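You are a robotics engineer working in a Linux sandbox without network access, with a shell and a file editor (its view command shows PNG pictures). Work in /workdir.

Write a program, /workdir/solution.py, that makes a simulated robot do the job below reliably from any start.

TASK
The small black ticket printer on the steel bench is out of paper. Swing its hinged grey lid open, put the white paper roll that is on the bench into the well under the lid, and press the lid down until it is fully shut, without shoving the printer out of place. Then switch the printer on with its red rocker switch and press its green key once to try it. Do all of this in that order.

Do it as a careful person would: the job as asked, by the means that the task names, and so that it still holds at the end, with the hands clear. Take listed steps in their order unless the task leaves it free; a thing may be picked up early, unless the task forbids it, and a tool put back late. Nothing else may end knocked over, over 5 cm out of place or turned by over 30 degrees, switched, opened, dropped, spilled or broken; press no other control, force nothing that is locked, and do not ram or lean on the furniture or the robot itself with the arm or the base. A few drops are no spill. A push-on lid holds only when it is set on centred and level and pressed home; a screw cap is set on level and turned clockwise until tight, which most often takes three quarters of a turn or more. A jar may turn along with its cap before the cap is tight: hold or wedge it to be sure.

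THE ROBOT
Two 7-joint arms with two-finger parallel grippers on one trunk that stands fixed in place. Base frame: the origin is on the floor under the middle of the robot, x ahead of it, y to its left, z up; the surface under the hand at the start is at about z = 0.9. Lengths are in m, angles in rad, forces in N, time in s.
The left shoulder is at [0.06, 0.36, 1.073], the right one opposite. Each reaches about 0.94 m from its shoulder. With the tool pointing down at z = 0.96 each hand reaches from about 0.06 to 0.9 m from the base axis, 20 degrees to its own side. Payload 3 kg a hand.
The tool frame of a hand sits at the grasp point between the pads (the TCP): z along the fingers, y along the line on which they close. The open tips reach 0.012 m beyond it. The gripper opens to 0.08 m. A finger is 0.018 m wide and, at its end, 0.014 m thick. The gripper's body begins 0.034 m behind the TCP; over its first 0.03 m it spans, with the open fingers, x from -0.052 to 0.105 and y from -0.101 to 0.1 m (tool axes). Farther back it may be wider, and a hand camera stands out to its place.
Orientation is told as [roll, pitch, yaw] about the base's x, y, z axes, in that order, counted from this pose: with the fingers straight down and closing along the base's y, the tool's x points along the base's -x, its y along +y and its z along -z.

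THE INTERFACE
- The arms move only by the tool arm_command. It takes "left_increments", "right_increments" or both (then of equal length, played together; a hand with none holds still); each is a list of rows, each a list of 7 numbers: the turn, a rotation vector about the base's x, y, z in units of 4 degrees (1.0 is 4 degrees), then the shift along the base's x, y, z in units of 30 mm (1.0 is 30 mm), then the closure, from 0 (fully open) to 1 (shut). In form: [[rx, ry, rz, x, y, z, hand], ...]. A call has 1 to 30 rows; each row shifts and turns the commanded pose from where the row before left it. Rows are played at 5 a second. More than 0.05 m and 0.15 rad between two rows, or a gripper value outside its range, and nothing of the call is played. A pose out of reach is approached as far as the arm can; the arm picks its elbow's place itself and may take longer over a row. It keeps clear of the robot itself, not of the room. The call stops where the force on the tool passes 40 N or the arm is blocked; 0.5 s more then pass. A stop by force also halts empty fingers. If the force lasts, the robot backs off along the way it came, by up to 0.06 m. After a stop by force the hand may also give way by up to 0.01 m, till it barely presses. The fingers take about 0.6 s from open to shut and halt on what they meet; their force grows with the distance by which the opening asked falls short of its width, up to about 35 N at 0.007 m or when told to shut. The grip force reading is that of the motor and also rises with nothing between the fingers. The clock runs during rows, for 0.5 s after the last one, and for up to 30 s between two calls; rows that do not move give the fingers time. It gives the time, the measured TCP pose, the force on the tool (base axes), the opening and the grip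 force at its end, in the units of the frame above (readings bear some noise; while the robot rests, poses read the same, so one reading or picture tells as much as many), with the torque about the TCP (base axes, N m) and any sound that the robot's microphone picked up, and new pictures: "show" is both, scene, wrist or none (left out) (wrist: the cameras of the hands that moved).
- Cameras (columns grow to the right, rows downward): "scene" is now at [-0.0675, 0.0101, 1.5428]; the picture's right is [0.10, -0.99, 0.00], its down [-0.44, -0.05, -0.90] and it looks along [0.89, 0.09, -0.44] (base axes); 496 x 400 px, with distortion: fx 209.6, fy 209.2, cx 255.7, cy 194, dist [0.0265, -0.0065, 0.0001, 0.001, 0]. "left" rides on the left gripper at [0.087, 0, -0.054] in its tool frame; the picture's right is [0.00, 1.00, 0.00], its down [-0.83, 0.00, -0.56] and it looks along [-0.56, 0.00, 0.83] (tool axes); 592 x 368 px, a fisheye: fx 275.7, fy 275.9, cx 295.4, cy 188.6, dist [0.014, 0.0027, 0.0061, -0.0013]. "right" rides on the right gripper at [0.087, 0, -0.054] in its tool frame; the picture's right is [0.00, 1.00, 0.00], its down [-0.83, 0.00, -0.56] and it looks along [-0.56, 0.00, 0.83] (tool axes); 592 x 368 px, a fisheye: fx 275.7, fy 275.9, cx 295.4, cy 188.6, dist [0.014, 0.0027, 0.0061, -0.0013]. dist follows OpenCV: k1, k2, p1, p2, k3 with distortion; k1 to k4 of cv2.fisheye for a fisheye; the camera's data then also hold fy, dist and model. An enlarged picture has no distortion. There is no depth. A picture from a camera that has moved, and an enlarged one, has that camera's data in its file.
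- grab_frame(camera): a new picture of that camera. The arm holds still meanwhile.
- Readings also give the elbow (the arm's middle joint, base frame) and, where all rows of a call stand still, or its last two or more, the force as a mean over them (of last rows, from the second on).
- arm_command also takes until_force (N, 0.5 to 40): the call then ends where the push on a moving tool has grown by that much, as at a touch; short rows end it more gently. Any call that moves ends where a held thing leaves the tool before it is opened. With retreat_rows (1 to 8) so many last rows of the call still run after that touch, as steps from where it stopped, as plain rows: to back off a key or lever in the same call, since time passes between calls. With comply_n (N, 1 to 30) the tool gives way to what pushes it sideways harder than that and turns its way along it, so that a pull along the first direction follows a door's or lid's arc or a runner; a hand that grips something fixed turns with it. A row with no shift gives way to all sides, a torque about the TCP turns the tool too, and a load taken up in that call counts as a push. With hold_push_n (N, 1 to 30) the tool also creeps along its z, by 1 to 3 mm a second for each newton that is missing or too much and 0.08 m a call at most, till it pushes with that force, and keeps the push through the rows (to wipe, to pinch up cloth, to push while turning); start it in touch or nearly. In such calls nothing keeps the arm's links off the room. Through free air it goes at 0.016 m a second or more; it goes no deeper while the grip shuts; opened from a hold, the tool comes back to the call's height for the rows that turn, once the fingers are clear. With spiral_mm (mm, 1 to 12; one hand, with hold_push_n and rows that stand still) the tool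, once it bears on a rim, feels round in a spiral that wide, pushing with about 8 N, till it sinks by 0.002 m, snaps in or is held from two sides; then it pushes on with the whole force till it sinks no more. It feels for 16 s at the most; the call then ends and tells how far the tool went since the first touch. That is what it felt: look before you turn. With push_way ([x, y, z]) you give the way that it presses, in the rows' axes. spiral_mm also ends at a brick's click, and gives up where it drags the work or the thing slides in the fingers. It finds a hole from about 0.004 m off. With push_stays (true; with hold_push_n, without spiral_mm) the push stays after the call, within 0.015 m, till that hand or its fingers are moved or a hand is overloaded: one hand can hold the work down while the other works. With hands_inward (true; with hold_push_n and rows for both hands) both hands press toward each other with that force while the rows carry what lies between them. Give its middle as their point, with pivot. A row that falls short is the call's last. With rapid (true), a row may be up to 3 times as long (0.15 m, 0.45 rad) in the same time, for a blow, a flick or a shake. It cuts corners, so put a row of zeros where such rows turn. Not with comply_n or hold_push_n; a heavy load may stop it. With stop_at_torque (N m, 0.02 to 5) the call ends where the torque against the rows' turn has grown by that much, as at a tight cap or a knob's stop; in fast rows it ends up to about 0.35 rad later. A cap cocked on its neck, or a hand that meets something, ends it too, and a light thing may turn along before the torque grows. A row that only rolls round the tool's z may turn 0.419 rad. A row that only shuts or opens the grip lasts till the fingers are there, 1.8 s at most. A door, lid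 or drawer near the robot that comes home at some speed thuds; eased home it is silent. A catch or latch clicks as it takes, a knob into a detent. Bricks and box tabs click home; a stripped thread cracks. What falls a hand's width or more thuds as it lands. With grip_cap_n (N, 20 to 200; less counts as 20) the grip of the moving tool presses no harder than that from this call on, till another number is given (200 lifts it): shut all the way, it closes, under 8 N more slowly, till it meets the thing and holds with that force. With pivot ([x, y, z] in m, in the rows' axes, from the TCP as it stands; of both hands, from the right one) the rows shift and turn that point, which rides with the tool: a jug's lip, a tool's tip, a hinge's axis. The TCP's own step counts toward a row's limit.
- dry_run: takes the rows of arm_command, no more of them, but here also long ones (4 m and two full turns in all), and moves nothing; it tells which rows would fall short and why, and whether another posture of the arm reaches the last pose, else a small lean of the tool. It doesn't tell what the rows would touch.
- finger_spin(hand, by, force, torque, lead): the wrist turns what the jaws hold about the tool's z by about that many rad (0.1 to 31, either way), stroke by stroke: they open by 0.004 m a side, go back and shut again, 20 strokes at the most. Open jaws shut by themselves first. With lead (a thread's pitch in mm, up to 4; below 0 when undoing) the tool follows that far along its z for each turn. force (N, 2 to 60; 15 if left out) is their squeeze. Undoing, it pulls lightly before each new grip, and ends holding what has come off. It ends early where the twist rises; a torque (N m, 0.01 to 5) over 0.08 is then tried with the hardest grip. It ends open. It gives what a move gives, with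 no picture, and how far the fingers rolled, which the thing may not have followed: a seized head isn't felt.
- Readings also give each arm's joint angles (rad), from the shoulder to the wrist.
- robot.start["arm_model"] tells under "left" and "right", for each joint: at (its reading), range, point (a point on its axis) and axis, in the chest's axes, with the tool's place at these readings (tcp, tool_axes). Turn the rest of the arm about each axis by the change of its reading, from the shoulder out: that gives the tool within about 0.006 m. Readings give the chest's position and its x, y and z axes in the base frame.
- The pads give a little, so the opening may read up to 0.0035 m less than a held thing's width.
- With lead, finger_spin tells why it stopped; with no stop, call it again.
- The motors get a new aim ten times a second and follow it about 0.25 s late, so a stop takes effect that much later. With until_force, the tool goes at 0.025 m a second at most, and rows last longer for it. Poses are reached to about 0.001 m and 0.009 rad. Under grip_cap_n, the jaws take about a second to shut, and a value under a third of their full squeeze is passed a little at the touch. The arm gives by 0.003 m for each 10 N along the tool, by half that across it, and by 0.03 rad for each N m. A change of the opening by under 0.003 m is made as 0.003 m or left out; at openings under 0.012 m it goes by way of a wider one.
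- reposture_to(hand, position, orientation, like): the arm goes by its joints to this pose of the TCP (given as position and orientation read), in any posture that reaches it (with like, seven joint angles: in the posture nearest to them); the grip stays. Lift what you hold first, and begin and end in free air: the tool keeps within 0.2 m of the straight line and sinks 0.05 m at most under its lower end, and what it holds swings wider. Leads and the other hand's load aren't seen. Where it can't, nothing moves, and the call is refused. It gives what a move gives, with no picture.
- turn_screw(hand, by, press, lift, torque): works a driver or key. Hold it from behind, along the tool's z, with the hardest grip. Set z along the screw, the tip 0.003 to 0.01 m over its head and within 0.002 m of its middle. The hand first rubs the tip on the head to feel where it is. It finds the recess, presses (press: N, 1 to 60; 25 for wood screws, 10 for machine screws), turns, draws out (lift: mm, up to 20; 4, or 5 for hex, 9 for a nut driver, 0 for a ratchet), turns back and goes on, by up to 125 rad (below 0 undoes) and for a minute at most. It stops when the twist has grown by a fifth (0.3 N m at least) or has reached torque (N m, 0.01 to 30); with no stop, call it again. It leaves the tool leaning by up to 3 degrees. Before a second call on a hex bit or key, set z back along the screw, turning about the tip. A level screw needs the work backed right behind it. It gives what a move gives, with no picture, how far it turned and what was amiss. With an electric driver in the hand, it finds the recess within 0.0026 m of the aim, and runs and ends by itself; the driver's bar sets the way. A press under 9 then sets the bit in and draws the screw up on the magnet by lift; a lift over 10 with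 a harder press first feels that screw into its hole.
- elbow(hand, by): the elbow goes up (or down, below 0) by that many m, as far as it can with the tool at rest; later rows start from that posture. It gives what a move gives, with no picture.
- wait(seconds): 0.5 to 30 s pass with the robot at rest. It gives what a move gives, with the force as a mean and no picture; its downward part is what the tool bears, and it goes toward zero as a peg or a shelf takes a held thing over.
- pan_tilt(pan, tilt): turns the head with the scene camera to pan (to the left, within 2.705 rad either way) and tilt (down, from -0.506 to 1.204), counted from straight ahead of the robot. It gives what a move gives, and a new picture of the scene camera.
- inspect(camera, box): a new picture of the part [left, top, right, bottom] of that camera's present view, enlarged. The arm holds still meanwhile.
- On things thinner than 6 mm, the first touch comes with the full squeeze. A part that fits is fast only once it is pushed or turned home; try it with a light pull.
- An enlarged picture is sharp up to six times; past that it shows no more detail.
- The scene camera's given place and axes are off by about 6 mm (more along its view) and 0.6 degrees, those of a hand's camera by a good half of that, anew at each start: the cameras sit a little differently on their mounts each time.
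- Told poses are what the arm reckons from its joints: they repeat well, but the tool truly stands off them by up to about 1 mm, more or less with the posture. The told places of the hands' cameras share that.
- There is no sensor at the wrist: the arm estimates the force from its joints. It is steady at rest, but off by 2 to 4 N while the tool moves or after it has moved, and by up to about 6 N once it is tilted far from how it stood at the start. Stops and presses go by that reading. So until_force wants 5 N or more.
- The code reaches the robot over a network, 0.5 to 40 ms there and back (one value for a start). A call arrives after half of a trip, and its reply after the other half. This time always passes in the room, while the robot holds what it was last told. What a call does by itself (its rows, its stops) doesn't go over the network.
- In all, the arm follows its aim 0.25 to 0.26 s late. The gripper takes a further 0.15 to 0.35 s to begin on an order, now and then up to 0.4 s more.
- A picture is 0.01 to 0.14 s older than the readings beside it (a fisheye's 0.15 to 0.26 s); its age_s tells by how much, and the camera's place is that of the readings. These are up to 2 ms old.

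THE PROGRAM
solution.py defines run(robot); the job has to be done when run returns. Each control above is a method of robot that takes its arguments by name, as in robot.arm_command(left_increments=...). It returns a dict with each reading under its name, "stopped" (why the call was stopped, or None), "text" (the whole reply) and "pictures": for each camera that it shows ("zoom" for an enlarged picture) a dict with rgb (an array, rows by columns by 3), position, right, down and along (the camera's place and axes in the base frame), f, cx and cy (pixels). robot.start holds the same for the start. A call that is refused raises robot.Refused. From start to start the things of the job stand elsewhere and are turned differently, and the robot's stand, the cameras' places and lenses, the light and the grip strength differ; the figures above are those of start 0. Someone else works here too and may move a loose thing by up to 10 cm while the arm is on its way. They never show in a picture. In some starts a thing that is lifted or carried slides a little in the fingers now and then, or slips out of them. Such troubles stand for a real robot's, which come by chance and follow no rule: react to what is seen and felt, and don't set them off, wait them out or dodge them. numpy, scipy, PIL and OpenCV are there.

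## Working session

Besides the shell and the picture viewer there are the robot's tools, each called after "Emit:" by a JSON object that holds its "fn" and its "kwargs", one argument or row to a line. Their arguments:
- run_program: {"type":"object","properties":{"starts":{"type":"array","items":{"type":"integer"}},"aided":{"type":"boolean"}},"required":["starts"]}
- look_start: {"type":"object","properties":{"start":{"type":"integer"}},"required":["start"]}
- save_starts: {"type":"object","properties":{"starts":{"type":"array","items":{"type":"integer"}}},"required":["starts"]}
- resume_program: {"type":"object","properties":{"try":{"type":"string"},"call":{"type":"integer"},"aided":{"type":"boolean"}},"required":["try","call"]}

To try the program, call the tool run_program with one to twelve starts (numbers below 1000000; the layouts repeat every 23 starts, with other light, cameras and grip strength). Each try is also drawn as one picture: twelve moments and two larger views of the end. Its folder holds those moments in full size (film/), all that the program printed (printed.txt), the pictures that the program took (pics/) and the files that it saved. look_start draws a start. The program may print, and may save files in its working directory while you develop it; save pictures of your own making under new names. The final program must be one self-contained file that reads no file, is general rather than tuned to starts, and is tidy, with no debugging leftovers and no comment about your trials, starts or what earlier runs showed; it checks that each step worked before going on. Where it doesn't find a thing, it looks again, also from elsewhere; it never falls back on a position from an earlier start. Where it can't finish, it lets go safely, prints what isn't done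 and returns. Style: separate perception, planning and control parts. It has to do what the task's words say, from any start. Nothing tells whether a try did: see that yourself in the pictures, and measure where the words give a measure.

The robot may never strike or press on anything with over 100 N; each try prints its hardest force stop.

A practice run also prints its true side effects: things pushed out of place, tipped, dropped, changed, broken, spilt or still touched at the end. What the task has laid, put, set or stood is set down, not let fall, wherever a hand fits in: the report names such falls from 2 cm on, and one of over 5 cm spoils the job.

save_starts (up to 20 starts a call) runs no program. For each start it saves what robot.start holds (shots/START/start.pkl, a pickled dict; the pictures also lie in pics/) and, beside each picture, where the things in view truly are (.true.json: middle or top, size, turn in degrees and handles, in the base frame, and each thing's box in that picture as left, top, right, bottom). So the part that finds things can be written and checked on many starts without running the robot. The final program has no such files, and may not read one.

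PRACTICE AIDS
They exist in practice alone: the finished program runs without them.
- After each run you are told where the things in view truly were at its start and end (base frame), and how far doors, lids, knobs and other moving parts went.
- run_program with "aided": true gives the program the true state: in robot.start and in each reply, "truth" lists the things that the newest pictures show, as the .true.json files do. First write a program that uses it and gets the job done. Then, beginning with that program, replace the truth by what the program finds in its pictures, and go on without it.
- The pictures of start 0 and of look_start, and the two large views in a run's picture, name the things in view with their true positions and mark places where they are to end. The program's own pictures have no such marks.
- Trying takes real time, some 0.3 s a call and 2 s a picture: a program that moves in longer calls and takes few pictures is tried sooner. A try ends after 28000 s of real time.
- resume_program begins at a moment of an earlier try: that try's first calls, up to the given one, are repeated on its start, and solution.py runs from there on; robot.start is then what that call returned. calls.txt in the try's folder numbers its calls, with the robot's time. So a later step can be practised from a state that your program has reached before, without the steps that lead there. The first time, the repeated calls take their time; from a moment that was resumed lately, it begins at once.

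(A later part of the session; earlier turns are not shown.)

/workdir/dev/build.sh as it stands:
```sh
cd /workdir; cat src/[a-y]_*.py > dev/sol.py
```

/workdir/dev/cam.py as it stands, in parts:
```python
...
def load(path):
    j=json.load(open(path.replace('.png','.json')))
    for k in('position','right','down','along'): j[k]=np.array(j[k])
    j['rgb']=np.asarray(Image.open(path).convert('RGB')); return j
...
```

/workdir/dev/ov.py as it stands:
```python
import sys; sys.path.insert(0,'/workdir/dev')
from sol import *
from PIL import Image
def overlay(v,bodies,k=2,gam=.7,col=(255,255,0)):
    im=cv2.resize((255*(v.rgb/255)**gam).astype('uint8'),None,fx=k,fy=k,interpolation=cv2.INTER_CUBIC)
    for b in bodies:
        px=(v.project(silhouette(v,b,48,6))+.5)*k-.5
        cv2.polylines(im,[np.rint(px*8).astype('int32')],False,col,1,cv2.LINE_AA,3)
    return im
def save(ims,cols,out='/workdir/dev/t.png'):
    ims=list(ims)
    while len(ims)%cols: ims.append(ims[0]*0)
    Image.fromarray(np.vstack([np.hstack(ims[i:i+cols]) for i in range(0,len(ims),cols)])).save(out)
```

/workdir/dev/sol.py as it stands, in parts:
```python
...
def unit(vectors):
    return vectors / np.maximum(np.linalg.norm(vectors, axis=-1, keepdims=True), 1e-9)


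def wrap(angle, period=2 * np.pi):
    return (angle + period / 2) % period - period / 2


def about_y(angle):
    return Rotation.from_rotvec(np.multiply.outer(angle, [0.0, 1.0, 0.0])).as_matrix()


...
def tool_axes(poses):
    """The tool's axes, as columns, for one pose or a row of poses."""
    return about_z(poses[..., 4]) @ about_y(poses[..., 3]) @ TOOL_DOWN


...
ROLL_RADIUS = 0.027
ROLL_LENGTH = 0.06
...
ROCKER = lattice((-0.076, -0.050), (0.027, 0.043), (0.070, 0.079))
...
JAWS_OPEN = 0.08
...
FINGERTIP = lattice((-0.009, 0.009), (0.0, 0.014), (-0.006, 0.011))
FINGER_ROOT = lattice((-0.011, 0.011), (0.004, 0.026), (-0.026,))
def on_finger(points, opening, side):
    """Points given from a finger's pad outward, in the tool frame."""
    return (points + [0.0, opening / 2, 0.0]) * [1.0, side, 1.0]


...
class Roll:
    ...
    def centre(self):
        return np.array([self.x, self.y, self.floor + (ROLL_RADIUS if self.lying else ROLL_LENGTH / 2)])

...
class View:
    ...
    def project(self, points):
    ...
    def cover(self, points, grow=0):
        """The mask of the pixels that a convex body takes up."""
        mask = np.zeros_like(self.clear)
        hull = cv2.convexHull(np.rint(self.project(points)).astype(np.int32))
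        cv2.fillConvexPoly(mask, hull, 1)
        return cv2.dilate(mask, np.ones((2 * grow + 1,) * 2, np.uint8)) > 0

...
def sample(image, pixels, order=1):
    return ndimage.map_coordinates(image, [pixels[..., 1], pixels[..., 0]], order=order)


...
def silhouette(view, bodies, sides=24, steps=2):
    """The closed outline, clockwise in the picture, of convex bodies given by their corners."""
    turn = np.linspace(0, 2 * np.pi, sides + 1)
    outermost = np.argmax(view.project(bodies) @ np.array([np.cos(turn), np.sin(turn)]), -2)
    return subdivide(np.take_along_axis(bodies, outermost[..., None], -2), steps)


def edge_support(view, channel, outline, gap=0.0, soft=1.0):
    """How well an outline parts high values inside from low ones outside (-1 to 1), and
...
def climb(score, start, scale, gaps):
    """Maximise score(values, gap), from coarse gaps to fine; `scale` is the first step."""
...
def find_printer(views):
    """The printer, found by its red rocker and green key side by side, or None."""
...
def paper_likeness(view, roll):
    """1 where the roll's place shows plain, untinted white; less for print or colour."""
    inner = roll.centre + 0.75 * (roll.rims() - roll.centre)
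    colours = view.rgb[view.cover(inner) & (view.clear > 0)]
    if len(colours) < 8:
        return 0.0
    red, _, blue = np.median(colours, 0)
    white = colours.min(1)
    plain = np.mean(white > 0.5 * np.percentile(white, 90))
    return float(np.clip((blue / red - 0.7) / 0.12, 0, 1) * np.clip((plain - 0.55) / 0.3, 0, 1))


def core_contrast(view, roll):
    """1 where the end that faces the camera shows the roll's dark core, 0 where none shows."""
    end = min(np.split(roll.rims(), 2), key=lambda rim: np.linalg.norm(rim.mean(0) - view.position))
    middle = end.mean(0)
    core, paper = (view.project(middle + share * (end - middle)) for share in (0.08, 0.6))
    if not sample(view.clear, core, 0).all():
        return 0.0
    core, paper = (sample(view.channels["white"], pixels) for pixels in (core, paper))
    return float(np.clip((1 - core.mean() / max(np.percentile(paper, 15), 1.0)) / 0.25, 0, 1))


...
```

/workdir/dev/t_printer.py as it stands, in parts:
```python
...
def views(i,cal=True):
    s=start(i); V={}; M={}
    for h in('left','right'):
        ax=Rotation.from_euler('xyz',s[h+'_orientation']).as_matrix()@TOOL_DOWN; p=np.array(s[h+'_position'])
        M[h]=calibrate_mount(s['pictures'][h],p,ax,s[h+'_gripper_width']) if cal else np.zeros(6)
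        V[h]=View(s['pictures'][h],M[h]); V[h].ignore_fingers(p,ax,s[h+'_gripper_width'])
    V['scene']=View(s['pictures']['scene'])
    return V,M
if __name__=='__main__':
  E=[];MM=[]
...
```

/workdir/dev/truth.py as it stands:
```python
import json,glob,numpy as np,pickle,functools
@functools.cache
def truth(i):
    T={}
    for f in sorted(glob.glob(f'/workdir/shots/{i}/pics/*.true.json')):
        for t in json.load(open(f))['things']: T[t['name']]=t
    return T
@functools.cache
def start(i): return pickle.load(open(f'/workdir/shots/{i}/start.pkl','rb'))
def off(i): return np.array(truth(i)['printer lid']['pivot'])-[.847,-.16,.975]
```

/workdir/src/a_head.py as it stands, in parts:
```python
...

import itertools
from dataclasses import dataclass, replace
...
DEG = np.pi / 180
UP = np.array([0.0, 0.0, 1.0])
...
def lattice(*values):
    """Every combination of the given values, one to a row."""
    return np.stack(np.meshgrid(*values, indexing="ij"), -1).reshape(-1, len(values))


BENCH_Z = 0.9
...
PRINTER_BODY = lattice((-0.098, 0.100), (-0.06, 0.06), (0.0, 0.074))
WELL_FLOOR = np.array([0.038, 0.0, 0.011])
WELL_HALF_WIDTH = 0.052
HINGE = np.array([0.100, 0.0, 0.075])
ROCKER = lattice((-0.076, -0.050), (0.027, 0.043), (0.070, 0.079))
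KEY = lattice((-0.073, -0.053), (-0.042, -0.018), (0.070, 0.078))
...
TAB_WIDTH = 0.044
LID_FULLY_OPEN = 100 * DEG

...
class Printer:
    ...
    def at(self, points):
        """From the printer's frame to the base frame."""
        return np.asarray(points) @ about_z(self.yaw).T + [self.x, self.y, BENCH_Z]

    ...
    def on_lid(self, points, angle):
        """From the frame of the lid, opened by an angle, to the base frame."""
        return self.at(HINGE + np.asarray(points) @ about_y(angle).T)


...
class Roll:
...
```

```bash
cd /workdir; python - <<'E'
s=open('src/a_head.py').read()
import re
a=s.index("ROCKER = lattice"); b=s.index("LID_FULLY_OPEN")
s=s[:a]+'''ROCKER = lattice((-0.073, -0.053), (0.0275, 0.0425), (0.070, 0.077))
KEY = lattice((-0.072, -0.054), (-0.0415, -0.0185), (0.070, 0.0775))
DISPLAY = lattice((-0.096, -0.092), (-0.028, 0.028), (0.048, 0.060))
TICKET = lattice((-0.14, -0.105), (-0.026, 0.026), (0.001,))

# The lid's frame lies on the hinge and turns with the lid.
LID = lattice((-0.118, -0.001), (-0.0585, 0.0585), (0.0005, 0.0065))
TAB = lattice((-0.127, -0.111), (-0.022, 0.022), (0.005, 0.021))
TAB_WIDTH = 0.044
'''+s[b:]
open('src/a_head.py','w').write(s)
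E
cat > src/c_roll.py <<'E'
def roll_support(view, rims, gap, soft, sides=24):
    return edge_support(view, "white", silhouette(view, rims, sides), gap, soft)


def paper_likeness(view, roll):
    """1 where the roll's place shows plain, untinted white; less for print or colour."""
    inner = roll.centre + 0.75 * (roll.rims() - roll.centre)
    colours = view.rgb[view.cover(inner) & (view.clear > 0)]
    if len(colours) < 8:
        return 0.0
    red, _, blue = np.median(colours, 0)
    white = colours.min(1)
    plain = np.mean(white > 0.45 * np.percentile(white, 90))
    return np.clip((blue / max(red, 1.0) - 0.65) / 0.15, 0, 1) * np.clip((plain - 0.5) / 0.3, 0, 1)


def core_contrast(view, roll):
    """1 where the end that faces the camera shows the roll's dark core, 0 where none shows."""
    end = min(np.split(roll.rims(), 2), key=lambda rim: np.linalg.norm(rim.mean(0) - view.position))
    middle = end.mean(0)
    core, paper = (view.project(middle + share * (end - middle)) for share in (0.08, 0.6))
    if not sample(view.clear, core, 0).all():
        return 0.0
    core, paper = (sample(view.channels["white"], pixels) for pixels in (core, paper))
    return np.clip((1 - core.mean() / max(np.percentile(paper, 15), 1.0)) / 0.25, 0, 1)


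def roll_score(views, roll):
    """How surely the roll is there (about 1 where it is), by the two views that show it best."""
    scores = []
    for view in views:
        support, seen = roll_support(view, roll.rims(), 0.002, 1.5)
        scores.append(support / max(seen, 0.7) * paper_likeness(view, roll) * (1 + 0.25 * core_contrast(view, roll)))
    best = sorted(scores)[-2:]
    return 0.7 * best[-1] + 0.3 * best[0]


def refine_roll(views, roll):
    def score(values, gap):
        rims = Roll(*values, lying=roll.lying, floor=roll.floor).rims()
        return sum(roll_support(view, rims, gap, 3.0)[0] for view in views)

    free = 3 if roll.lying else 2
    values = climb(score, [roll.x, roll.y, roll.heading][:free], [0.005, 0.005, 15 * DEG][:free], (0.004, 0.002, 0.0))
    return Roll(*values, lying=roll.lying, floor=roll.floor)


def roll_candidates(views, places, floor):
    """Standing and lying rolls fitted at the most promising of some places (x, y)."""
    shifts = np.column_stack([places, np.zeros(len(places))])
    light = sum(sample(view.channels["white"], view.project(shifts + UP * (floor + 0.035)))
                > np.percentile(view.channels["white"], 40) for view in views)
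    shifts = shifts[light >= min(2, len(views))]
    if not len(shifts):
        return
    shapes = [Roll(0, 0, floor=floor)] + [Roll(0, 0, heading, True, floor) for heading in np.arange(6) * 30 * DEG]
    scores = np.array([sum(roll_support(view, shape.rims(12) + shifts[:, None], 0.005, 2.0, 12)[0] for view in views)
                       for shape in shapes])
    for _ in range(4):
        near = np.linalg.norm(shifts - shifts[np.argmax(scores.max(0))], axis=1) < 0.03
        for kinds in (slice(0, 1), slice(1, None)):
            local = np.where(near, scores[kinds], -np.inf)
            kind, place = np.unravel_index(np.argmax(local), local.shape)
            yield refine_roll(views, replace(shapes[kinds][kind], x=shifts[place, 0], y=shifts[place, 1]))
        scores[:, near] = -len(views)


def find_roll(views, places, floor=BENCH_Z, least=0.6):
    rated = [(roll_score(views, roll), roll) for roll in roll_candidates(views, places, floor)]
    score, roll = max(rated, key=lambda pair: pair[0], default=(0.0, None))
    return roll if score >= least else None


def find_roll_in_well(view, printer):
    corners = lattice((-1, 1), (-1, 1), (0,)) * (WELL_HALF_WIDTH - 0.002)
    inside = copy.copy(view)
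    inside.clear = view.clear * view.cover(printer.at(corners + [WELL_FLOOR[0], 0.0, HINGE[2]]))
    steps = np.linspace(-0.025, 0.025, 11)
    places = printer.at(WELL_FLOOR + lattice(steps, steps, (0,)))[:, :2]
    return find_roll([inside], places, BENCH_Z + WELL_FLOOR[2], least=0.45)


def lit_share(view, corners):
    """The share of a patch that is far lighter than the printer's black casing is."""
    patch = view.rgb[view.cover(corners) & (view.clear > 0)]
    return np.mean(patch[:, 1] > 2 * np.percentile(patch[:, 1], 10) + 50) if len(patch) else 0.0


def bare_bench(view):
    """The mask of the pixels that have the bench's colour, or are darker."""
    pixels = view.project(lattice(np.arange(0.35, 0.9, 0.02), np.arange(-0.3, 0.3, 0.02), (BENCH_Z,)))
    pixels = pixels[sample(view.clear, pixels, 0) > 0]
    smooth = cv2.GaussianBlur(view.rgb, (0, 0), 1.0) + 6
    ratio = smooth / [np.median(sample(smooth[..., colour], pixels)) for colour in range(3)]
    things = (ratio.mean(-1) > 1.55) | (ratio[..., 0] / ratio[..., 2] > 1.3)
    disc = cv2.getStructuringElement(cv2.MORPH_ELLIPSE, (11, 11))
    return cv2.morphologyEx(things.astype(np.uint8), cv2.MORPH_CLOSE, disc) == 0


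CELL = 0.01
GRID = (np.arange(0.3, 1.15, CELL), np.arange(-0.7, 0.7, CELL), BENCH_Z + np.arange(0.005, 0.3, CELL))
CLUTTER_HEIGHT = 0.15


@dataclass(frozen=True)
class Bench:
    back: float
    right: float
    left: float
    clutter: np.ndarray


def bench_edges(views, masks, printer):
    """The x of the bench's back edge and the y of its two ends."""
    xs, ys, _ = GRID
    pixels = [view.project(lattice(xs, ys, (BENCH_Z,))) for view in views]
    seen = np.array([sample(view.clear, at, 0) for view, at in zip(views, pixels)])
    bare = seen * np.array([sample(mask, at, 0) for mask, at in zip(masks, pixels)])
    bare = (bare.sum(0) > 0.6 * seen.sum(0)).reshape(len(xs), len(ys))
    regions, _ = ndimage.label(ndimage.binary_opening(bare, np.ones((3, 3))))
    bare = regions == 1 + np.argmax(np.bincount(regions.ravel())[1:])
    along = ys[bare.sum(0) * CELL > 0.12]
    return max(xs[bare.sum(1) * CELL > 0.15][-1], printer.x + 0.1) + CELL, along[0], along[-1]


def map_bench(views, printer, roll):
    """Carve away the space through which a view shows bare bench. What stays is clutter, kept
    as the signed distance from it."""
    masks = [bare_bench(view) for view in views]
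    back, right, left = bench_edges(views, masks, printer)
    points = lattice(*GRID)
    over_bench = (points[:, 0] < back) & (points[:, 1] > right + 0.02) & (points[:, 2] < BENCH_Z + CLUTTER_HEIGHT)
    points = points[over_bench]
    tests, free = np.zeros(len(points)), np.zeros(len(points), bool)
    known = [printer.at(PRINTER_BODY), printer.on_lid(LID, printer.lid)] + ([roll.rims()] if roll else [])
    for view, mask in zip(views, masks):
        for body in known:
            mask |= view.cover(body, grow=5)
        rays = points - view.position
        behind = view.position + rays * (BENCH_Z - view.position[2]) / np.minimum(rays[:, 2:], -1e-3)
        pixels = view.project(points)
        tested = (sample(view.clear, pixels, 0) > 0) & (behind[:, 0] < back - 0.015) & (behind[:, 1] > right + 0.015)
        tests += tested
        free |= tested & sample(mask, pixels, 0)
    taken = np.zeros(len(over_bench), bool)
    taken[over_bench] = (tests >= 2) & ~free
    taken = taken.reshape([len(axis) for axis in GRID])
    lumps, count = ndimage.label(taken, np.ones((3, 3, 3)))
    taken &= (np.bincount(lumps.ravel()) >= 12)[lumps]
    if not taken.any():
        return Bench(back, right, left, np.ones(taken.shape))
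    distance = np.where(taken, 0.5 - ndimage.distance_transform_edt(taken), ndimage.distance_transform_edt(~taken) - 0.5)
    return Bench(back, right, left, distance * CELL)


E
sed -i 's/^import itertools/import copy\nimport itertools/' src/a_head.py
bash dev/build.sh
cat > dev/t_map.py <<'E'
import sys,time; sys.path.insert(0,'/workdir/dev')
from t_printer import *
from ov import save
import pickle,os
def world(i):
    V,M=views(i); V=list(V.values()); p=find_printer(V); r=find_roll(V,lattice(np.arange(.25,.965+off(i)[0],.008),np.arange(-.45,.55,.008)))
    return p,r,map_bench(V,p,r)
if __name__=='__main__':
    ims=[];W={}
    for i in range(43):
        t=time.time(); p,r,b=W[i]=world(i); o=off(i)
        print(i,round(b.back-o[0],3),round(b.right-o[1],3),round(b.left-o[1],3),round(time.time()-t,1))
        h=((b.clutter<0)*(GRID[2]-.9)).max(2)[::-1,::-1][:,:110]
        im=cv2.applyColorMap((h/.15*255).astype('uint8'),cv2.COLORMAP_JET)[...,::-1]*(h>0)[...,None]; im=cv2.resize(im.astype('uint8'),None,fx=2.4,fy=2.4,interpolation=cv2.INTER_NEAREST)
        P=lambda x,y:(int((.695-y-o[1])*240),int((1.145-x-o[0])*240))
        cv2.circle(im,P(.575,.25),int(.06*240),(255,255,255),1); cv2.line(im,P(.555,.19),P(.535,.15),(255,255,255),1); cv2.rectangle(im,P(.92,.165),P(.985,.3),(255,255,255),1)
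        cv2.putText(im,str(i),(2,12),0,.4,(255,255,255)); im[-1]=80; im[:,-1]=80; ims.append(im)
    pickle.dump(W,open('/workdir/dev/worlds.pkl','wb')); save(ims,7)
E
python dev/t_map.py | paste - - - -
```

```text
0 0.98 -0.38 0.69 1.7	1 0.98 -0.4 0.64 1.6	2 0.98 -0.38 0.64 1.7	3 0.97 -0.38 0.69 1.5
4 0.98 -0.39 0.69 1.6	5 0.98 -0.38 0.69 1.5	6 0.98 -0.39 0.64 1.6	7 0.98 -0.38 0.64 1.4
8 0.98 -0.38 0.69 1.6	9 0.98 -0.39 0.59 1.6	10 0.98 -0.38 0.69 1.7	11 0.98 -0.39 0.64 1.7
12 0.98 -0.38 0.64 1.6	13 0.98 -0.38 0.69 1.6	14 0.98 -0.39 0.59 1.6	15 0.98 -0.39 0.64 1.5
16 0.98 -0.38 0.64 1.6	17 0.98 -0.38 0.64 1.6	18 0.98 -0.4 0.69 1.6	19 0.99 -0.39 0.69 1.4
20 0.98 -0.39 0.69 1.6	21 0.98 -0.39 0.64 1.6	22 0.98 -0.38 0.64 1.7	23 0.97 -0.38 0.69 1.5
24 0.98 -0.4 0.64 1.8	25 0.98 -0.38 0.64 1.7	26 0.98 -0.38 0.69 1.6	27 0.98 -0.38 0.69 1.6
28 0.97 -0.38 0.69 1.7	29 0.98 -0.38 0.64 1.8	30 0.98 -0.38 0.64 1.6	31 0.99 -0.39 0.69 1.9
32 0.98 -0.38 0.59 1.5	33 0.98 -0.39 0.69 1.6	34 0.98 -0.39 0.64 1.7	35 0.99 -0.38 0.64 1.5
36 0.98 -0.38 0.69 1.5	37 0.98 -0.38 0.59 1.5	38 0.98 -0.38 0.64 1.6	39 0.98 -0.38 0.64 1.6
40 0.98 -0.39 0.64 1.6	41 0.98 -0.38 0.69 1.4	42 0.98 -0.7 0.69 1.7	
```

View /workdir/dev/t.png

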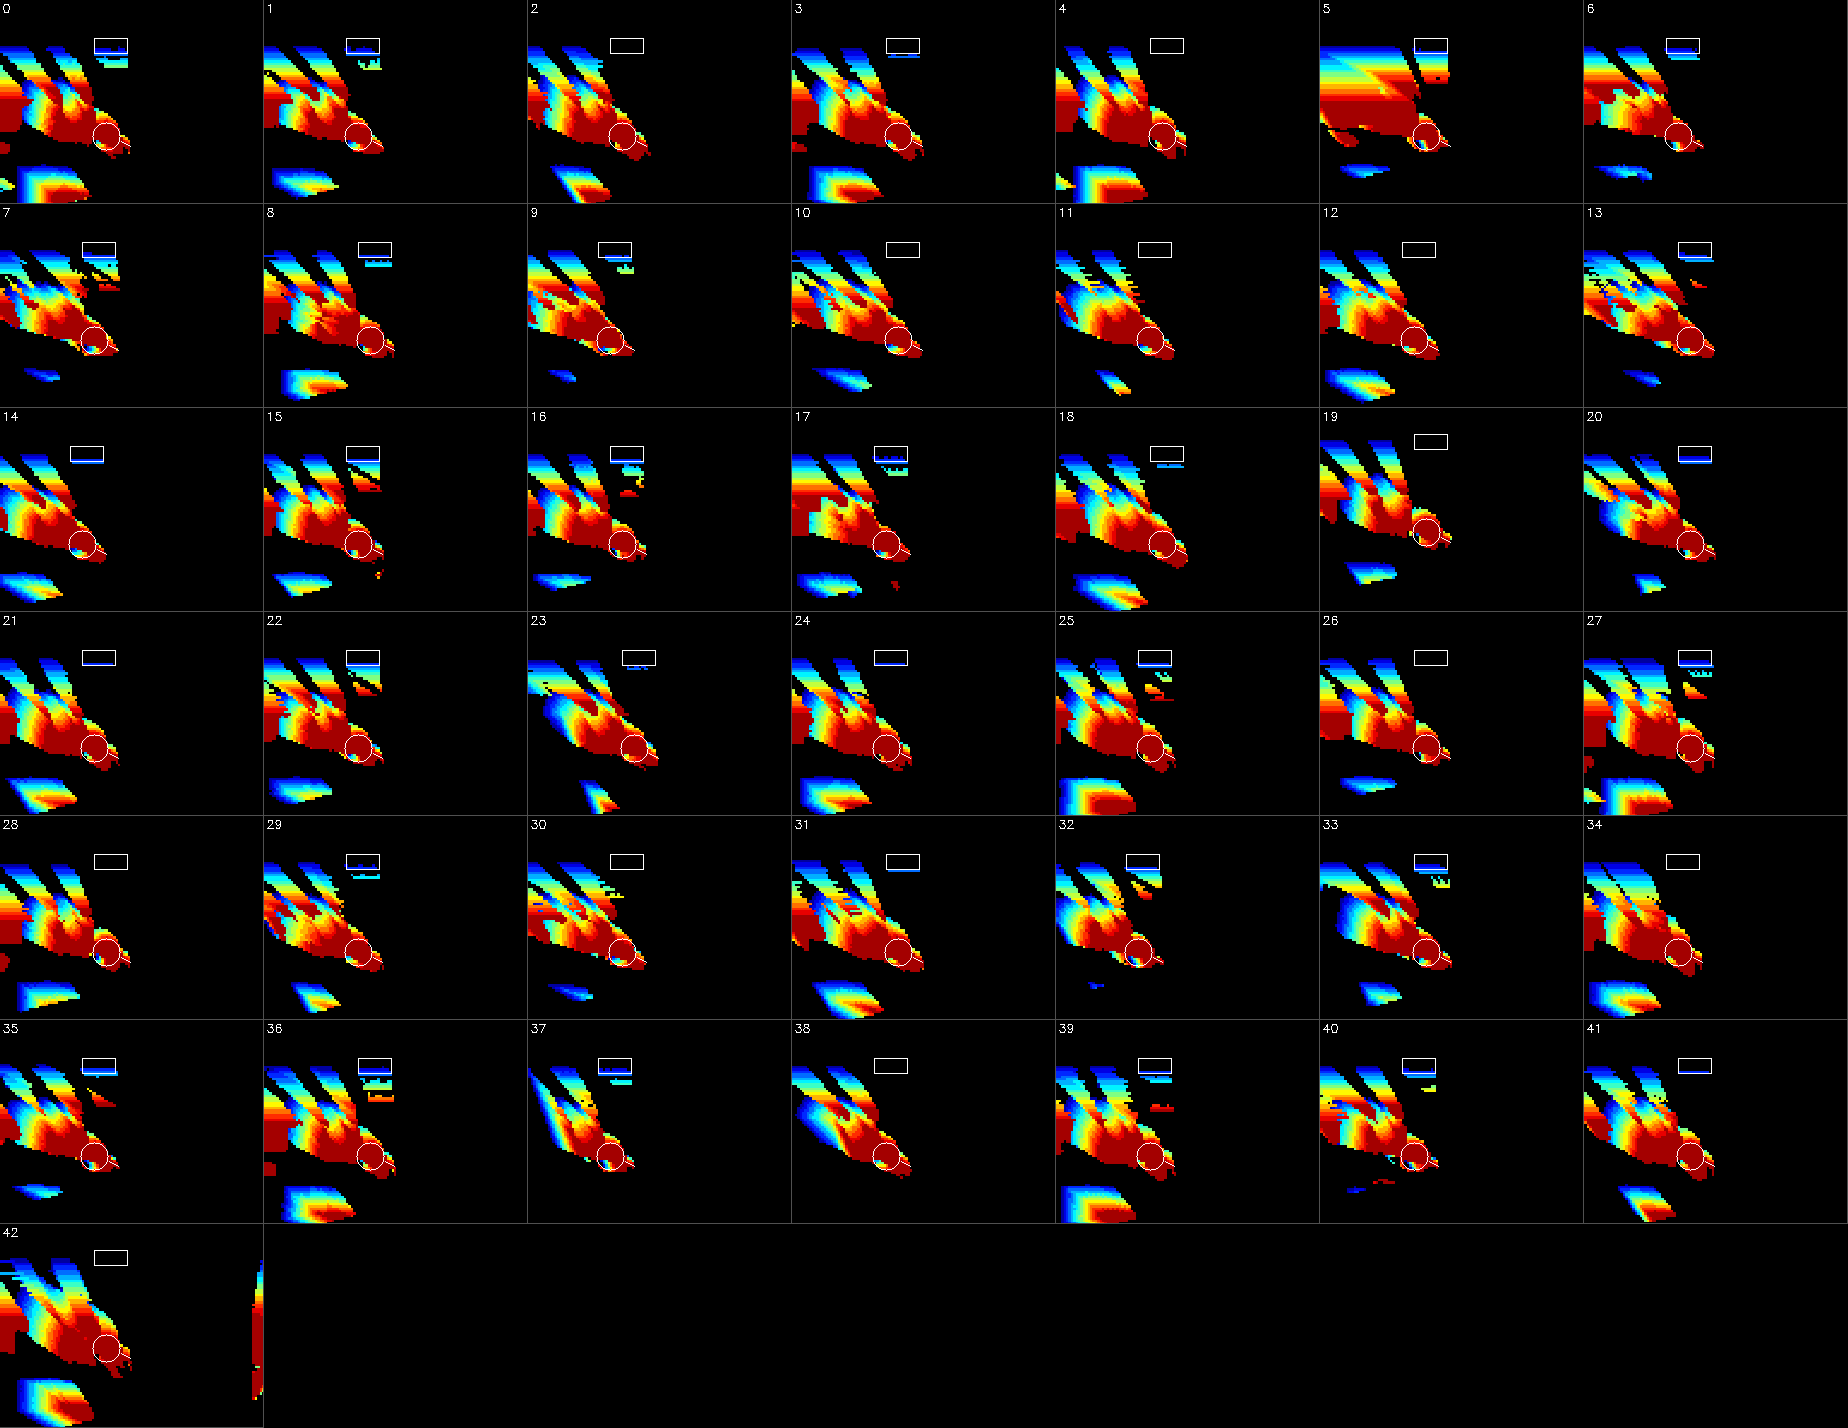

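```bash
cd /workdir; python - <<'E'
s=open('src/c_roll.py').read()
s=s.replace("bare = (bare.sum(0) > 0.6 * seen.sum(0))","bare = (bare.sum(0) > np.maximum(0.6 * seen.sum(0), 1))")
s=s.replace("(behind[:, 0] < back - 0.015)","(behind[:, 0] < back - 0.04)")
s=s.replace('''    lumps, count = ndimage.label(taken, np.ones((3, 3, 3)))
    taken &= (np.bincount(lumps.ravel()) >= 12)[lumps]
''','''    footprints = ndimage.binary_opening(taken[..., :3].any(-1), np.ones((3, 3)))
    taken &= (ndimage.distance_transform_edt(~footprints) * CELL < OVERHANG)[..., None] & footprints.any()
''')
s=s.replace("CLUTTER_HEIGHT = 0.15\n","CLUTTER_HEIGHT = 0.15\nOVERHANG = 0.08\n")
open('src/c_roll.py','w').write(s)
E
cat > src/d_plan.py <<'E'
# ======================================================================================
# Planning
# ======================================================================================

SIDE = {"left": 1, "right": -1}
UPPER_ARM, FOREARM, FOREARM_SKEW = 0.3266, 0.3928, 12.1 * DEG
WRIST_LENGTH, WRIST_OFFSET = 0.207, 0.088
EASY_STRETCH, FULL_STRETCH = 0.69, 0.711
WALL_FIXTURES = 0.075
STAND_OFF = 0.05
END_GRIP_OFFSET = 0.02

GRIPPER_BODY = np.vstack([
    lattice((-0.024, 0.024), np.linspace(-0.1, 0.1, 9), (-0.036,)),
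    lattice((-0.032, 0.032), np.linspace(-0.1, 0.1, 5), (-0.085,)),
    lattice((-0.052,), (-0.02, 0.02), (-0.036, -0.07)),
    lattice((0.07, 0.101), (-0.022, 0.022), (-0.047, -0.09)),
])


def shoulder(hand):
    return np.array([0.06, 0.36 * SIDE[hand], 1.073])


def home(hand):
    return np.array([0.45, 0.34 * SIDE[hand], 1.28, 0.0, 0.0])


def across(vectors, axes):
    """The direction of the part of each vector that is square to its axis."""
    return unit(vectors - (vectors * axes).sum(-1, keepdims=True) * axes)


def shifted(poses, shift=(0.0, 0.0, 0.0), back=0.0):
    """Poses moved by a shift and drawn back along the fingers."""
    points = poses[..., :3] + shift - back * tool_axes(poses)[..., 2]
    return np.concatenate([points, poses[..., 3:]], -1)


def holding_at(point, offset, pitch, yaw):
    """The pose that brings a point of the tool frame to a point of the base frame."""
    return np.array([*(point - tool_axes(np.array([0, 0, 0, pitch, yaw])) @ offset), pitch, yaw])


def stretch(hand, poses):
    """The least distance from shoulder to wrist at which the arm takes these poses."""
    fingers = tool_axes(poses)[..., 2]
    line = poses[..., :3] - WRIST_LENGTH * fingers - shoulder(hand)
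    along = (line * fingers).sum(-1)
    return np.hypot(along, np.linalg.norm(line - along[..., None] * fingers, axis=-1) - WRIST_OFFSET)


def least_tilt(hand, pose_at, pitch, limit=EASY_STRETCH):
    """Tilt the fingers forward from a pitch till pose_at(pitch) is in reach."""
    while pitch > -55 * DEG and stretch(hand, pose_at(pitch)) > limit:
        pitch -= DEG
    return pitch


def arm_shape(hand, poses):
    """With the elbow up: the wrist, the forearm's direction, and the wrist's roll, bend and twist."""
    axes = tool_axes(poses)
    fingers = axes[..., 2]
    flange = poses[..., :3] - WRIST_LENGTH * fingers
    forearm = unit(flange - shoulder(hand) - 0.2 * UP)
    for _ in range(3):
        outward = across(forearm, fingers)
        wrist = flange - WRIST_OFFSET * outward
        line = wrist - shoulder(hand)
        length = np.linalg.norm(line, axis=-1, keepdims=True)
        along = (UPPER_ARM**2 - FOREARM**2 + length**2) / (2 * length)
        elbow = along * unit(line) + np.sqrt(np.maximum(UPPER_ARM**2 - along**2, 0)) * across(UP, unit(line))
        bone = unit(line - elbow)
        forearm = np.cos(FOREARM_SKEW) * bone - np.sin(FOREARM_SKEW) * across(-line, bone) * np.sign(along)
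    roll = np.arccos(np.clip((across(fingers, forearm) * across(-line, forearm)).sum(-1), -1, 1))
    bend = np.arccos(np.clip((fingers * forearm).sum(-1), -1, 1))
    twist = np.arctan2((outward * axes[..., 1]).sum(-1), (outward * -axes[..., 0]).sum(-1))
    turned = poses[..., 4] - np.arctan2(line[..., 1], line[..., 0])
    return wrist, forearm, roll, bend, turned + wrap(-twist - turned)


def box_distance(points, corners):
    excess = np.maximum(corners.min(0) - points, points - corners.max(0))
    return np.linalg.norm(np.maximum(excess, 0), axis=-1) + np.minimum(excess.max(-1), 0)


def shortfall(value, wanted, span=None):
    """0 down to the wanted value, then rising; 1 at a span below it."""
    return np.maximum((wanted - value) / (span or wanted), 0) ** 2


@dataclass(frozen=True)
class Room:
    """What the arms have to keep clear of. Risks are 0 when well clear and 1 at a touch."""

    bench: Bench
    printer: Printer
    loose_roll: Roll = None

    def printer_distance(self, points):
        local = self.printer.local(points)
        well = np.maximum(np.abs(local[..., :2] - WELL_FLOOR[:2]).max(-1) - WELL_HALF_WIDTH, WELL_FLOOR[2] - local[..., 2])
        body = np.maximum(box_distance(local, PRINTER_BODY), -well)
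        keys = box_distance(local, np.vstack([KEY, ROCKER])) - 0.003
        lid = box_distance((local - HINGE) @ about_y(self.printer.lid), np.vstack([LID, TAB]) * [1, 1, 0.7])
        return np.minimum.reduce([body, keys, lid])

    def risk_of_spheres(self, points, radii):
        cells = (points - [axis[0] for axis in GRID]) / CELL
        clutter = ndimage.map_coordinates(self.bench.clutter, np.moveaxis(cells, -1, 0), order=1, cval=1.0)
        gaps = [(clutter, 0.035), (self.printer_distance(points), 0.02),
                (self.bench.back + 0.005 - points[..., 0], 0.02), (points[..., 2] - BENCH_Z, 0.01)]
        if self.loose_roll:
            gaps.append((np.linalg.norm(points - self.loose_roll.centre, axis=-1) - 0.04, 0.02))
        return sum(shortfall((gap - radii).min(-1), margin) for gap, margin in gaps)

    def risk(self, hand, poses, opening=JAWS_OPEN, load=None):
        """The risk of a collision or of an awkward arm at each pose. `load` is a held roll's middle."""
        axes = tool_axes(poses)
        fingers = [on_finger(np.vstack([FINGERTIP, FINGER_ROOT]), opening, side) for side in (-1, 1)]
        tool = np.vstack([GRIPPER_BODY, *fingers, np.outer([-0.13, -0.18, -0.23], UP)] + ([] if load is None else [load]))
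        radii = np.zeros(len(tool))
        radii[-3 - (load is not None):] = [0.05] * 3 + ([] if load is None else [0.033])
        points = poses[:, None, :3] + np.einsum("nij,pj->npi", axes, tool)
        wrist, forearm, roll, bend, twist = arm_shape(hand, poses)
        arm = wrist[:, None] - np.linspace(0, 0.3, 6)[:, None] * forearm[:, None]
        risk = self.risk_of_spheres(np.concatenate([points, arm], 1), np.concatenate([radii, [0.062], [0.05] * 5]))
        risk += 0.25 * shortfall(self.bench.back - points[:, :len(GRIPPER_BODY), 0].max(1), WALL_FIXTURES, 0.05)
        reach = stretch(hand, poses)
        risk += 0.1 * shortfall(-reach, -0.66, 0.05) + 4 * shortfall(-reach, 0.005 - FULL_STRETCH, 0.01) + shortfall(reach, 0.3, 0.05)
        risk += shortfall(-roll, -100 * DEG, 40 * DEG) + shortfall(bend, 25 * DEG, 20 * DEG) + shortfall(-bend, -160 * DEG, 30 * DEG)
        return risk + shortfall(-np.abs(twist * SIDE[hand] + 45 * DEG), -145 * DEG, 15 * DEG)


def sample_path(poses, step, turn_step):
    """Poses along straight legs between the given ones, without the first."""
    legs = []
    for start, end in zip(poses, poses[1:]):
        change = end - start
        count = np.ceil(max(np.linalg.norm(change[:3]) / step, np.linalg.norm(change[3:]) / turn_step, 1e-6))
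        legs.append(start + np.outer(np.arange(1, count + 1) / count, change))
    return np.vstack(legs)


def plan_transit(room, hand, start, goal, opening=JAWS_OPEN, load=None):
    """The poses to pass through: straight, or over two points that are raised and drawn in."""
    def via(pose, height, inward):
        toward = unit((shoulder(hand) - pose[:3]) * [1, 1, 0])
        return shifted(pose, inward * toward + UP * max(BENCH_Z + height - pose[2], 0))

    def cost(route):
        poses = sample_path([start, *route], 0.02, 0.12)
        return room.risk(hand, poses, opening, load).sum() + 0.02 * len(poses)

    routes = [[goal]]
    for height, first, second in itertools.product((0.0, 0.11, 0.16, 0.22, 0.3), (0.0, 0.1), (0.0, 0.1)):
        out, back = via(start, height, first), via(goal, height, second)
        routes += [[out, back, goal], [out, np.concatenate([out[:3], back[3:]]), back, goal]]
    return min(routes, key=cost)


@dataclass(frozen=True)
class Grasp:
    """A way to take the roll. `use` says what it is good for: "load" it into the well, "lay" it
    down ready for that, or only "shift" it to a better place."""

    hand: str
    pose: np.ndarray
    offset: np.ndarray
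    width: float
    opening: float
    use: str

    def approach(self):
        """The pose to look from, the one to start the last stretch from, and the grasp itself."""
        steep = abs(self.pose[3]) < 20 * DEG
        return np.array([shifted(self.pose, UP * (0.03 if steep else 0.07), STAND_OFF + 0.01),
                         shifted(self.pose, back=STAND_OFF), self.pose])


def grasp_family(roll, main_hand, hand):
    """Kinds of grasp: (pitch, yaws, TCP's rise over the roll's middle, how far it stays short, width, use, cost)."""
    if not roll.lying:
        yaws = np.arange(0, 360, 6) * DEG
        depths = ((0.003, 0.0), (0.008, 0.2), (0.013, 1.2), (0.016, 1.5), (0.019, 2.0), (0.023, 3.0))
        for (pitch, rise, cost), (short, penalty) in itertools.product(((-41, 0.015, 0.0), (-47, 0.02, 0.15), (57, 0.016, 0.3)), depths):
            yield pitch * DEG, yaws, rise, short, 2 * ROLL_RADIUS, "lay" if penalty < 1 else "shift", cost + penalty
        for pitch in (-8, -25, 25):
            yield pitch * DEG, yaws, 0.022, 0.0, 2 * ROLL_RADIUS, "shift", 1.2
        return
    ends = roll.heading + np.array([90, 270]) * DEG
    for pitch in np.array([-8, -20, -32, -42, 10, 25, 40, 52]) * DEG:
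        use, cost = ("load", 0.0) if hand == main_hand else ("lay", 1.2)
        tilt = abs(pitch + 8 * DEG) / 2
        yield pitch, ends, END_GRIP_OFFSET * np.cos(pitch), END_GRIP_OFFSET * abs(np.sin(pitch)), ROLL_LENGTH, use, cost + tilt
        for short in (0.0, 0.025):
            yield pitch, ends + 90 * DEG, 0.007, short, 2 * ROLL_RADIUS, "lay", 1.4 + tilt + 20 * short


def plan_grasps(room, roll, main_hand, count=8):
    """The best grasps of the roll as (cost, grasp), best first."""
    found = []
    for hand in SIDE:
        for pitch, yaws, rise, short, width, use, cost in grasp_family(roll, main_hand, hand):
            yaws = wrap(yaws + SIDE[hand] * 60 * DEG) - SIDE[hand] * 60 * DEG
            ahead = -np.sign(pitch) * np.column_stack([np.cos(yaws), np.sin(yaws), 0 * yaws])
            poses = np.column_stack([roll.centre + rise * UP - short * ahead, np.full(len(yaws), pitch), yaws])
            poses = poses[stretch(hand, poses) <= FULL_STRETCH]
            if not len(poses):
                continue
            for opening, narrow in ((JAWS_OPEN, 0.0), (width + 0.012, 0.15)):
                risk = room.risk(hand, poses, opening) + 0.5 * room.risk(hand, shifted(poses, back=STAND_OFF), opening)
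                costs = cost + narrow + 3 * risk + 0.1 * np.abs(poses[:, 4]) + 0.1 * (hand != main_hand)
                pose = poses[np.argmin(costs)]
                offset = (roll.centre - pose[:3]) @ tool_axes(pose)
                found.append((costs.min(), Grasp(hand, pose, offset, width, opening, use)))
    return sorted(found, key=lambda pair: pair[0])[:count]


def plan_shift(room, grasp, roll):
    """Where to put the roll down, as it is, a little nearer to the open part of the bench."""
    turn = np.arange(0, 360, 15) * DEG
    goals = roll.centre[:2] + 0.1 * np.column_stack([np.cos(turn), np.sin(turn)])
    if roll.floor > BENCH_Z:
        goals = ready_places(room)
    shifts = np.column_stack([goals - roll.centre[:2], np.full(len(goals), BENCH_Z - roll.floor)])
    poses = grasp.pose + np.pad(shifts, ((0, 0), (0, 2)))
    cost = np.linalg.norm(goals - room.printer.at([-0.2, 0.12, 0.0])[:2], axis=1)
    for share in (0.5, 1.0):
        cost += room.risk(grasp.hand, grasp.pose + share * (poses - grasp.pose) + [0, 0, 0.015, 0, 0], grasp.opening, grasp.offset)
    best = np.argmin(cost)
    return poses[best], Roll(*goals[best], roll.heading, roll.lying)


def ready_places(room):
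    return lattice(np.arange(0.42, 0.66, 0.02), np.arange(max(room.bench.right + 0.15, -0.3), min(room.bench.left - 0.15, 0.3), 0.02))


def plan_lay(room, grasp, roll, main_hand):
    """Where and how to lay the roll down with its axis along the printer's hinge."""
    pitch, yaw = grasp.pose[3], room.printer.yaw
    if not roll.lying:
        pitch -= np.sign(pitch) * 90 * DEG
    if grasp.width == ROLL_LENGTH:
        pitch = -8 * DEG
    else:
        yaw += SIDE[grasp.hand] * np.sign(pitch) * 90 * DEG
    places = ready_places(room)
    centres = np.column_stack([places, np.full(len(places), BENCH_Z + ROLL_RADIUS)])
    poses = np.array([holding_at(centre, grasp.offset, pitch, yaw) for centre in centres])
    retakes = np.array([holding_at(centre, END_GRIP_OFFSET * UP, -8 * DEG, room.printer.yaw) for centre in centres])
    cost = room.risk(grasp.hand, poses) + room.risk(main_hand, retakes)
    cost += room.risk_of_spheres(centres[:, None] + 0.05 * UP, 0.06)
    cost += 0.3 * np.linalg.norm(centres - room.printer.at([-0.2, 0.12, 0.0]), axis=1) + 0.1 * np.linalg.norm(centres - roll.centre, axis=1)
    best = np.argmin(cost)
    return poses[best], Roll(*places[best], room.printer.yaw + 90 * DEG, True)


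E
bash dev/build.sh; python dev/t_map.py | paste - - - - | tail -2
cat > dev/t_plan.py <<'E'
import sys,time,pickle; sys.path.insert(0,'/workdir/dev')
from truth import *; from sol import *
np.set_printoptions(suppress=True,linewidth=220,precision=3)
W=pickle.load(open('/workdir/dev/worlds.pkl','rb'))
def P(p): return '(%.3f %.3f %.3f|%.0f %.0f)'%(*p[:3],p[3]/DEG,p[4]/DEG)
if __name__=='__main__':
  for i in (map(int,sys.argv[1:]) if sys.argv[1:] else range(43)):
    p,r,b=W[i]; room=Room(b,p); t=time.time()
    G=plan_grasps(room,r,'right')
    for c,g in G[:1 if len(sys.argv)==1 else 6]:
        pose,r2=plan_shift(room,g,r) if g.use=='shift' else plan_lay(room,g,r,'right')
        w,f,ro,be,tw=arm_shape(g.hand,np.array([g.pose,pose]))
        print(i,'%.2f'%c,g.hand[0],g.use,P(g.pose),'short %.0f'%(1e3*np.linalg.norm((g.pose[:3]-r.centre)[:2])),g.opening,'s %.3f'%stretch(g.hand,g.pose),'->',P(pose),'risk',room.risk(g.hand,np.array([g.pose,pose])),'roll',(ro/DEG).round(),'bend',(be/DEG).round(),'tw',(tw/DEG).round(),round(time.time()-t,1))
E
python dev/t_plan.py
```

```text
36 0.98 -0.38 0.69 1.5	37 0.98 -0.38 0.45 1.6	38 0.98 -0.38 0.42 1.6	39 0.98 -0.38 0.64 1.6
40 0.98 -0.39 0.58 1.5	41 0.98 -0.38 0.69 1.5	42 0.98 -0.39 0.69 1.8	
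0 0.00 r lay (0.532 0.012 0.945|-41 0) short 3 0.08 s 0.423 -> (0.520 -0.045 0.930|49 -90) risk [0. 0.] roll [49. 62.] bend [35. 51.] tw [-76. -76.] 0.5
1 3.82 r lay (0.846 0.034 0.950|-47 -18) short 8 0.08 s 0.700 -> (0.520 -0.010 0.935|43 -90) risk [1.083 0.   ] roll [40. 53.] bend [61. 48.] tw [-62. -86.] 0.2
2 0.10 r lay (0.654 0.121 0.945|-41 60) short 3 0.08 s 0.569 -> (0.520 0.005 0.930|49 -90) risk [0. 0.] roll [28. 63.] bend [31. 47.] tw [ 42. -80.] 0.4
3 0.03 r lay (0.759 0.014 0.945|-41 -18) short 3 0.08 s 0.625 -> (0.520 -0.045 0.930|49 -90) risk [0. 0.] roll [39. 62.] bend [55. 51.] tw [-69. -76.] 0.3
4 0.01 r lay (0.724 0.070 0.945|-41 6) short 3 0.08 s 0.600 -> (0.520 -0.055 0.930|49 -91) risk [0. 0.] roll [31. 62.] bend [38. 51.] tw [-48. -75.] 0.3
5 0.00 r lay (0.783 0.076 0.945|-41 0) short 3 0.08 s 0.657 -> (0.520 -0.045 0.930|49 -90) risk [0. 0.] roll [30. 62.] bend [48. 51.] tw [-48. -76.] 0.2
6 2.33 l lay (0.877 0.064 0.950|-47 30) short 3 0.08 s 0.700 -> (0.560 -0.030 0.930|43 90) risk [0.538 0.   ] roll [42. 52.] bend [66. 48.] tw [67. 90.] 0.2
7 18.10 l shift (0.927 0.059 0.946|57 -174) short 23 0.08 s 0.707 -> (0.830 0.085 0.946|57 -174) risk [3.773 2.193] roll [143.  56.] bend [40. 27.] tw [-133. -111.] 0.0
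8 3.10 r lay (0.837 -0.041 0.950|-47 -42) short 8 0.08 s 0.700 -> (0.520 -0.070 0.935|43 -89) risk [0.871 0.   ] roll [46. 53.] bend [78. 52.] tw [-78. -81.] 0.2
9 0.01 r lay (0.646 0.083 0.945|-41 -6) short 3 0.08 s 0.562 -> (0.520 0.045 0.930|49 -90) risk [0. 0.] roll [42. 63.] bend [47. 45.] tw [-71. -83.] 0.3
10 0.00 r lay (0.537 -0.067 0.945|-41 0) short 3 0.08 s 0.374 -> (0.520 -0.065 0.930|49 -91) risk [0. 0.] roll [52. 62.] bend [27. 52.] tw [-71. -75.] 0.4
11 3.74 r lay (0.846 0.011 0.950|-47 -24) short 8 0.08 s 0.698 -> (0.520 -0.010 0.935|43 -90) risk [0.866 0.   ] roll [42. 53.] bend [65. 48.] tw [-66. -86.] 0.2
12 0.54 l lay (0.828 0.210 0.945|-41 54) short 3 0.08 s 0.649 -> (0.520 -0.065 0.930|49 89) risk [0.114 0.   ] roll [41. 62.] bend [72. 44.] tw [83. 85.] 0.2
13 0.01 r lay (0.587 -0.096 0.945|-41 -6) short 3 0.08 s 0.405 -> (0.520 -0.065 0.930|49 -90) risk [0. 0.] roll [50. 61.] bend [29. 53.] tw [-71. -74.] 0.4
14 0.00 r lay (0.577 0.018 0.945|-41 0) short 3 0.08 s 0.459 -> (0.520 0.045 0.930|49 -90) risk [0. 0.] roll [47. 63.] bend [35. 45.] tw [-71. -83.] 0.4
15 9.41 l shift (0.899 0.036 0.946|57 -168) short 19 0.08 s 0.695 -> (0.812 0.086 0.946|57 -168) risk [1.584 1.377] roll [47. 61.] bend [44. 33.] tw [-120. -103.] 0.1
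16 0.03 r lay (0.650 0.089 0.945|-41 18) short 3 0.08 s 0.545 -> (0.520 0.005 0.930|49 -90) risk [0. 0.] roll [29. 63.] bend [28. 47.] tw [-41. -80.] 0.3
17 0.01 r lay (0.537 0.072 0.945|-41 6) short 3 0.08 s 0.462 -> (0.520 0.005 0.930|49 -89) risk [0. 0.] roll [46. 63.] bend [35. 48.] tw [-71. -80.] 0.4
18 0.01 r lay (0.698 0.046 0.945|-41 -6) short 3 0.08 s 0.578 -> (0.520 -0.045 0.930|49 -90) risk [0. 0.] roll [39. 62.] bend [44. 51.] tw [-65. -76.] 0.3
19 37.77 l shift (0.950 0.122 0.946|57 -174) short 23 0.08 s 0.708 -> (0.863 0.072 0.946|57 -174) risk [9.115 4.569] roll [147.  50.] bend [37. 30.] tw [-139. -117.] 0.0
20 0.12 r lay (0.534 0.061 0.945|-41 66) short 3 0.08 s 0.442 -> (0.520 -0.035 0.930|49 -90) risk [0.002 0.   ] roll [43. 62.] bend [24. 50.] tw [ 57. -77.] 0.4
21 0.00 r lay (0.725 0.106 0.945|-41 0) short 3 0.08 s 0.629 -> (0.520 0.005 0.930|49 -90) risk [0. 0.] roll [34. 63.] bend [47. 47.] tw [-56. -80.] 0.3
22 9.73 l shift (0.909 0.075 0.950|-47 12) short 19 0.08 s 0.699 -> (0.809 0.075 0.950|-47 12) risk [2.302 0.57 ] roll [32. 43.] bend [51. 39.] tw [47. 62.] 0.1
23 0.00 r lay (0.532 0.011 0.945|-41 0) short 3 0.08 s 0.422 -> (0.520 -0.045 0.930|49 -90) risk [0. 0.] roll [49. 62.] bend [35. 51.] tw [-76. -76.] 0.4
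24 4.09 r shift (0.848 0.030 0.950|-47 -18) short 13 0.08 s 0.700 -> (0.761 0.080 0.950|-47 -18) risk [0.87  0.033] roll [40. 45.] bend [61. 60.] tw [-61. -73.] 0.2
25 0.10 r lay (0.651 0.124 0.945|-41 60) short 3 0.08 s 0.568 -> (0.520 0.005 0.930|49 -90) risk [0. 0.] roll [28. 63.] bend [31. 47.] tw [ 41. -80.] 0.3
26 0.03 r lay (0.766 0.010 0.945|-41 -18) short 3 0.08 s 0.628 -> (0.520 -0.045 0.930|49 -90) risk [0. 0.] roll [39. 62.] bend [55. 51.] tw [-68. -76.] 0.3
27 0.02 r lay (0.722 0.068 0.945|-41 6) short 3 0.08 s 0.597 -> (0.520 -0.045 0.930|49 -90) risk [0. 0.] roll [31. 62.] bend [38. 51.] tw [-48. -76.] 0.3
28 0.00 r lay (0.781 0.075 0.945|-41 0) short 3 0.08 s 0.655 -> (0.520 -0.045 0.930|49 -90) risk [0. 0.] roll [30. 62.] bend [48. 51.] tw [-49. -76.] 0.3
29 3.49 l lay (0.877 0.067 0.950|-47 30) short 3 0.08 s 0.697 -> (0.520 -0.040 0.930|43 90) risk [0.916 0.   ] roll [42. 53.] bend [65. 44.] tw [67. 91.] 0.2
30 21.31 l shift (0.934 0.065 0.946|57 -180) short 23 0.08 s 0.708 -> (0.834 0.065 0.946|57 -180) risk [4.782 1.847] roll [150.  51.] bend [35. 22.] tw [-143. -119.] 0.0
31 3.68 r lay (0.839 -0.047 0.946|57 138) short 8 0.08 s 0.694 -> (0.540 -0.036 0.935|-33 90) risk [0.968 0.   ] roll [57. 39.] bend [75. 51.] tw [95. 84.] 0.2
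32 0.01 r lay (0.644 0.084 0.945|-41 -6) short 3 0.08 s 0.561 -> (0.520 0.055 0.930|49 -90) risk [0. 0.] roll [42. 62.] bend [47. 44.] tw [-71. -84.] 0.3
33 0.00 r lay (0.536 -0.068 0.945|-41 0) short 3 0.08 s 0.372 -> (0.520 -0.055 0.930|49 -90) risk [0. 0.] roll [52. 62.] bend [27. 52.] tw [-71. -75.] 0.4
34 3.94 r lay (0.846 0.014 0.950|-47 -24) short 8 0.08 s 0.700 -> (0.520 -0.010 0.935|43 -90) risk [0.969 0.   ] roll [42. 53.] bend [65. 47.] tw [-66. -86.] 0.2
35 0.64 l lay (0.829 0.208 0.945|-41 54) short 3 0.08 s 0.650 -> (0.520 -0.065 0.930|49 90) risk [0.15 0.  ] roll [41. 62.] bend [73. 43.] tw [83. 85.] 0.2
36 0.01 r lay (0.582 -0.093 0.945|-41 0) short 3 0.08 s 0.396 -> (0.520 -0.065 0.930|49 -90) risk [0.002 0.   ] roll [49. 62.] bend [24. 53.] tw [-64. -74.] 0.4
37 0.00 r lay (0.575 0.018 0.945|-41 0) short 3 0.08 s 0.458 -> (0.520 0.035 0.930|49 -90) risk [0. 0.] roll [47. 63.] bend [35. 46.] tw [-72. -82.] 0.4
38 10.48 l shift (0.896 0.034 0.946|57 -168) short 23 0.08 s 0.694 -> (0.810 0.084 0.946|57 -168) risk [1.633 1.266] roll [47. 61.] bend [44. 33.] tw [-119. -102.] 0.1
39 0.02 r lay (0.648 0.089 0.945|-41 12) short 3 0.08 s 0.548 -> (0.520 0.005 0.930|49 -90) risk [0. 0.] roll [34. 63.] bend [32. 47.] tw [-50. -80.] 0.3
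40 0.00 r lay (0.537 0.069 0.945|-41 0) short 3 0.08 s 0.468 -> (0.520 -0.005 0.930|49 -90) risk [0. 0.] roll [47. 63.] bend [40. 48.] tw [-77. -79.] 0.4
41 0.02 r lay (0.700 0.047 0.945|-41 12) short 3 0.08 s 0.563 -> (0.520 -0.045 0.930|49 -90) risk [0. 0.] roll [28. 62.] bend [30. 51.] tw [-41. -76.] 0.3
42 32.13 l shift (0.941 0.120 0.946|57 -168) short 23 0.08 s 0.704 -> (0.855 0.070 0.946|57 -168) risk [7.702 3.632] roll [140.  55.] bend [41. 36.] tw [-129. -110.] 0.0
```

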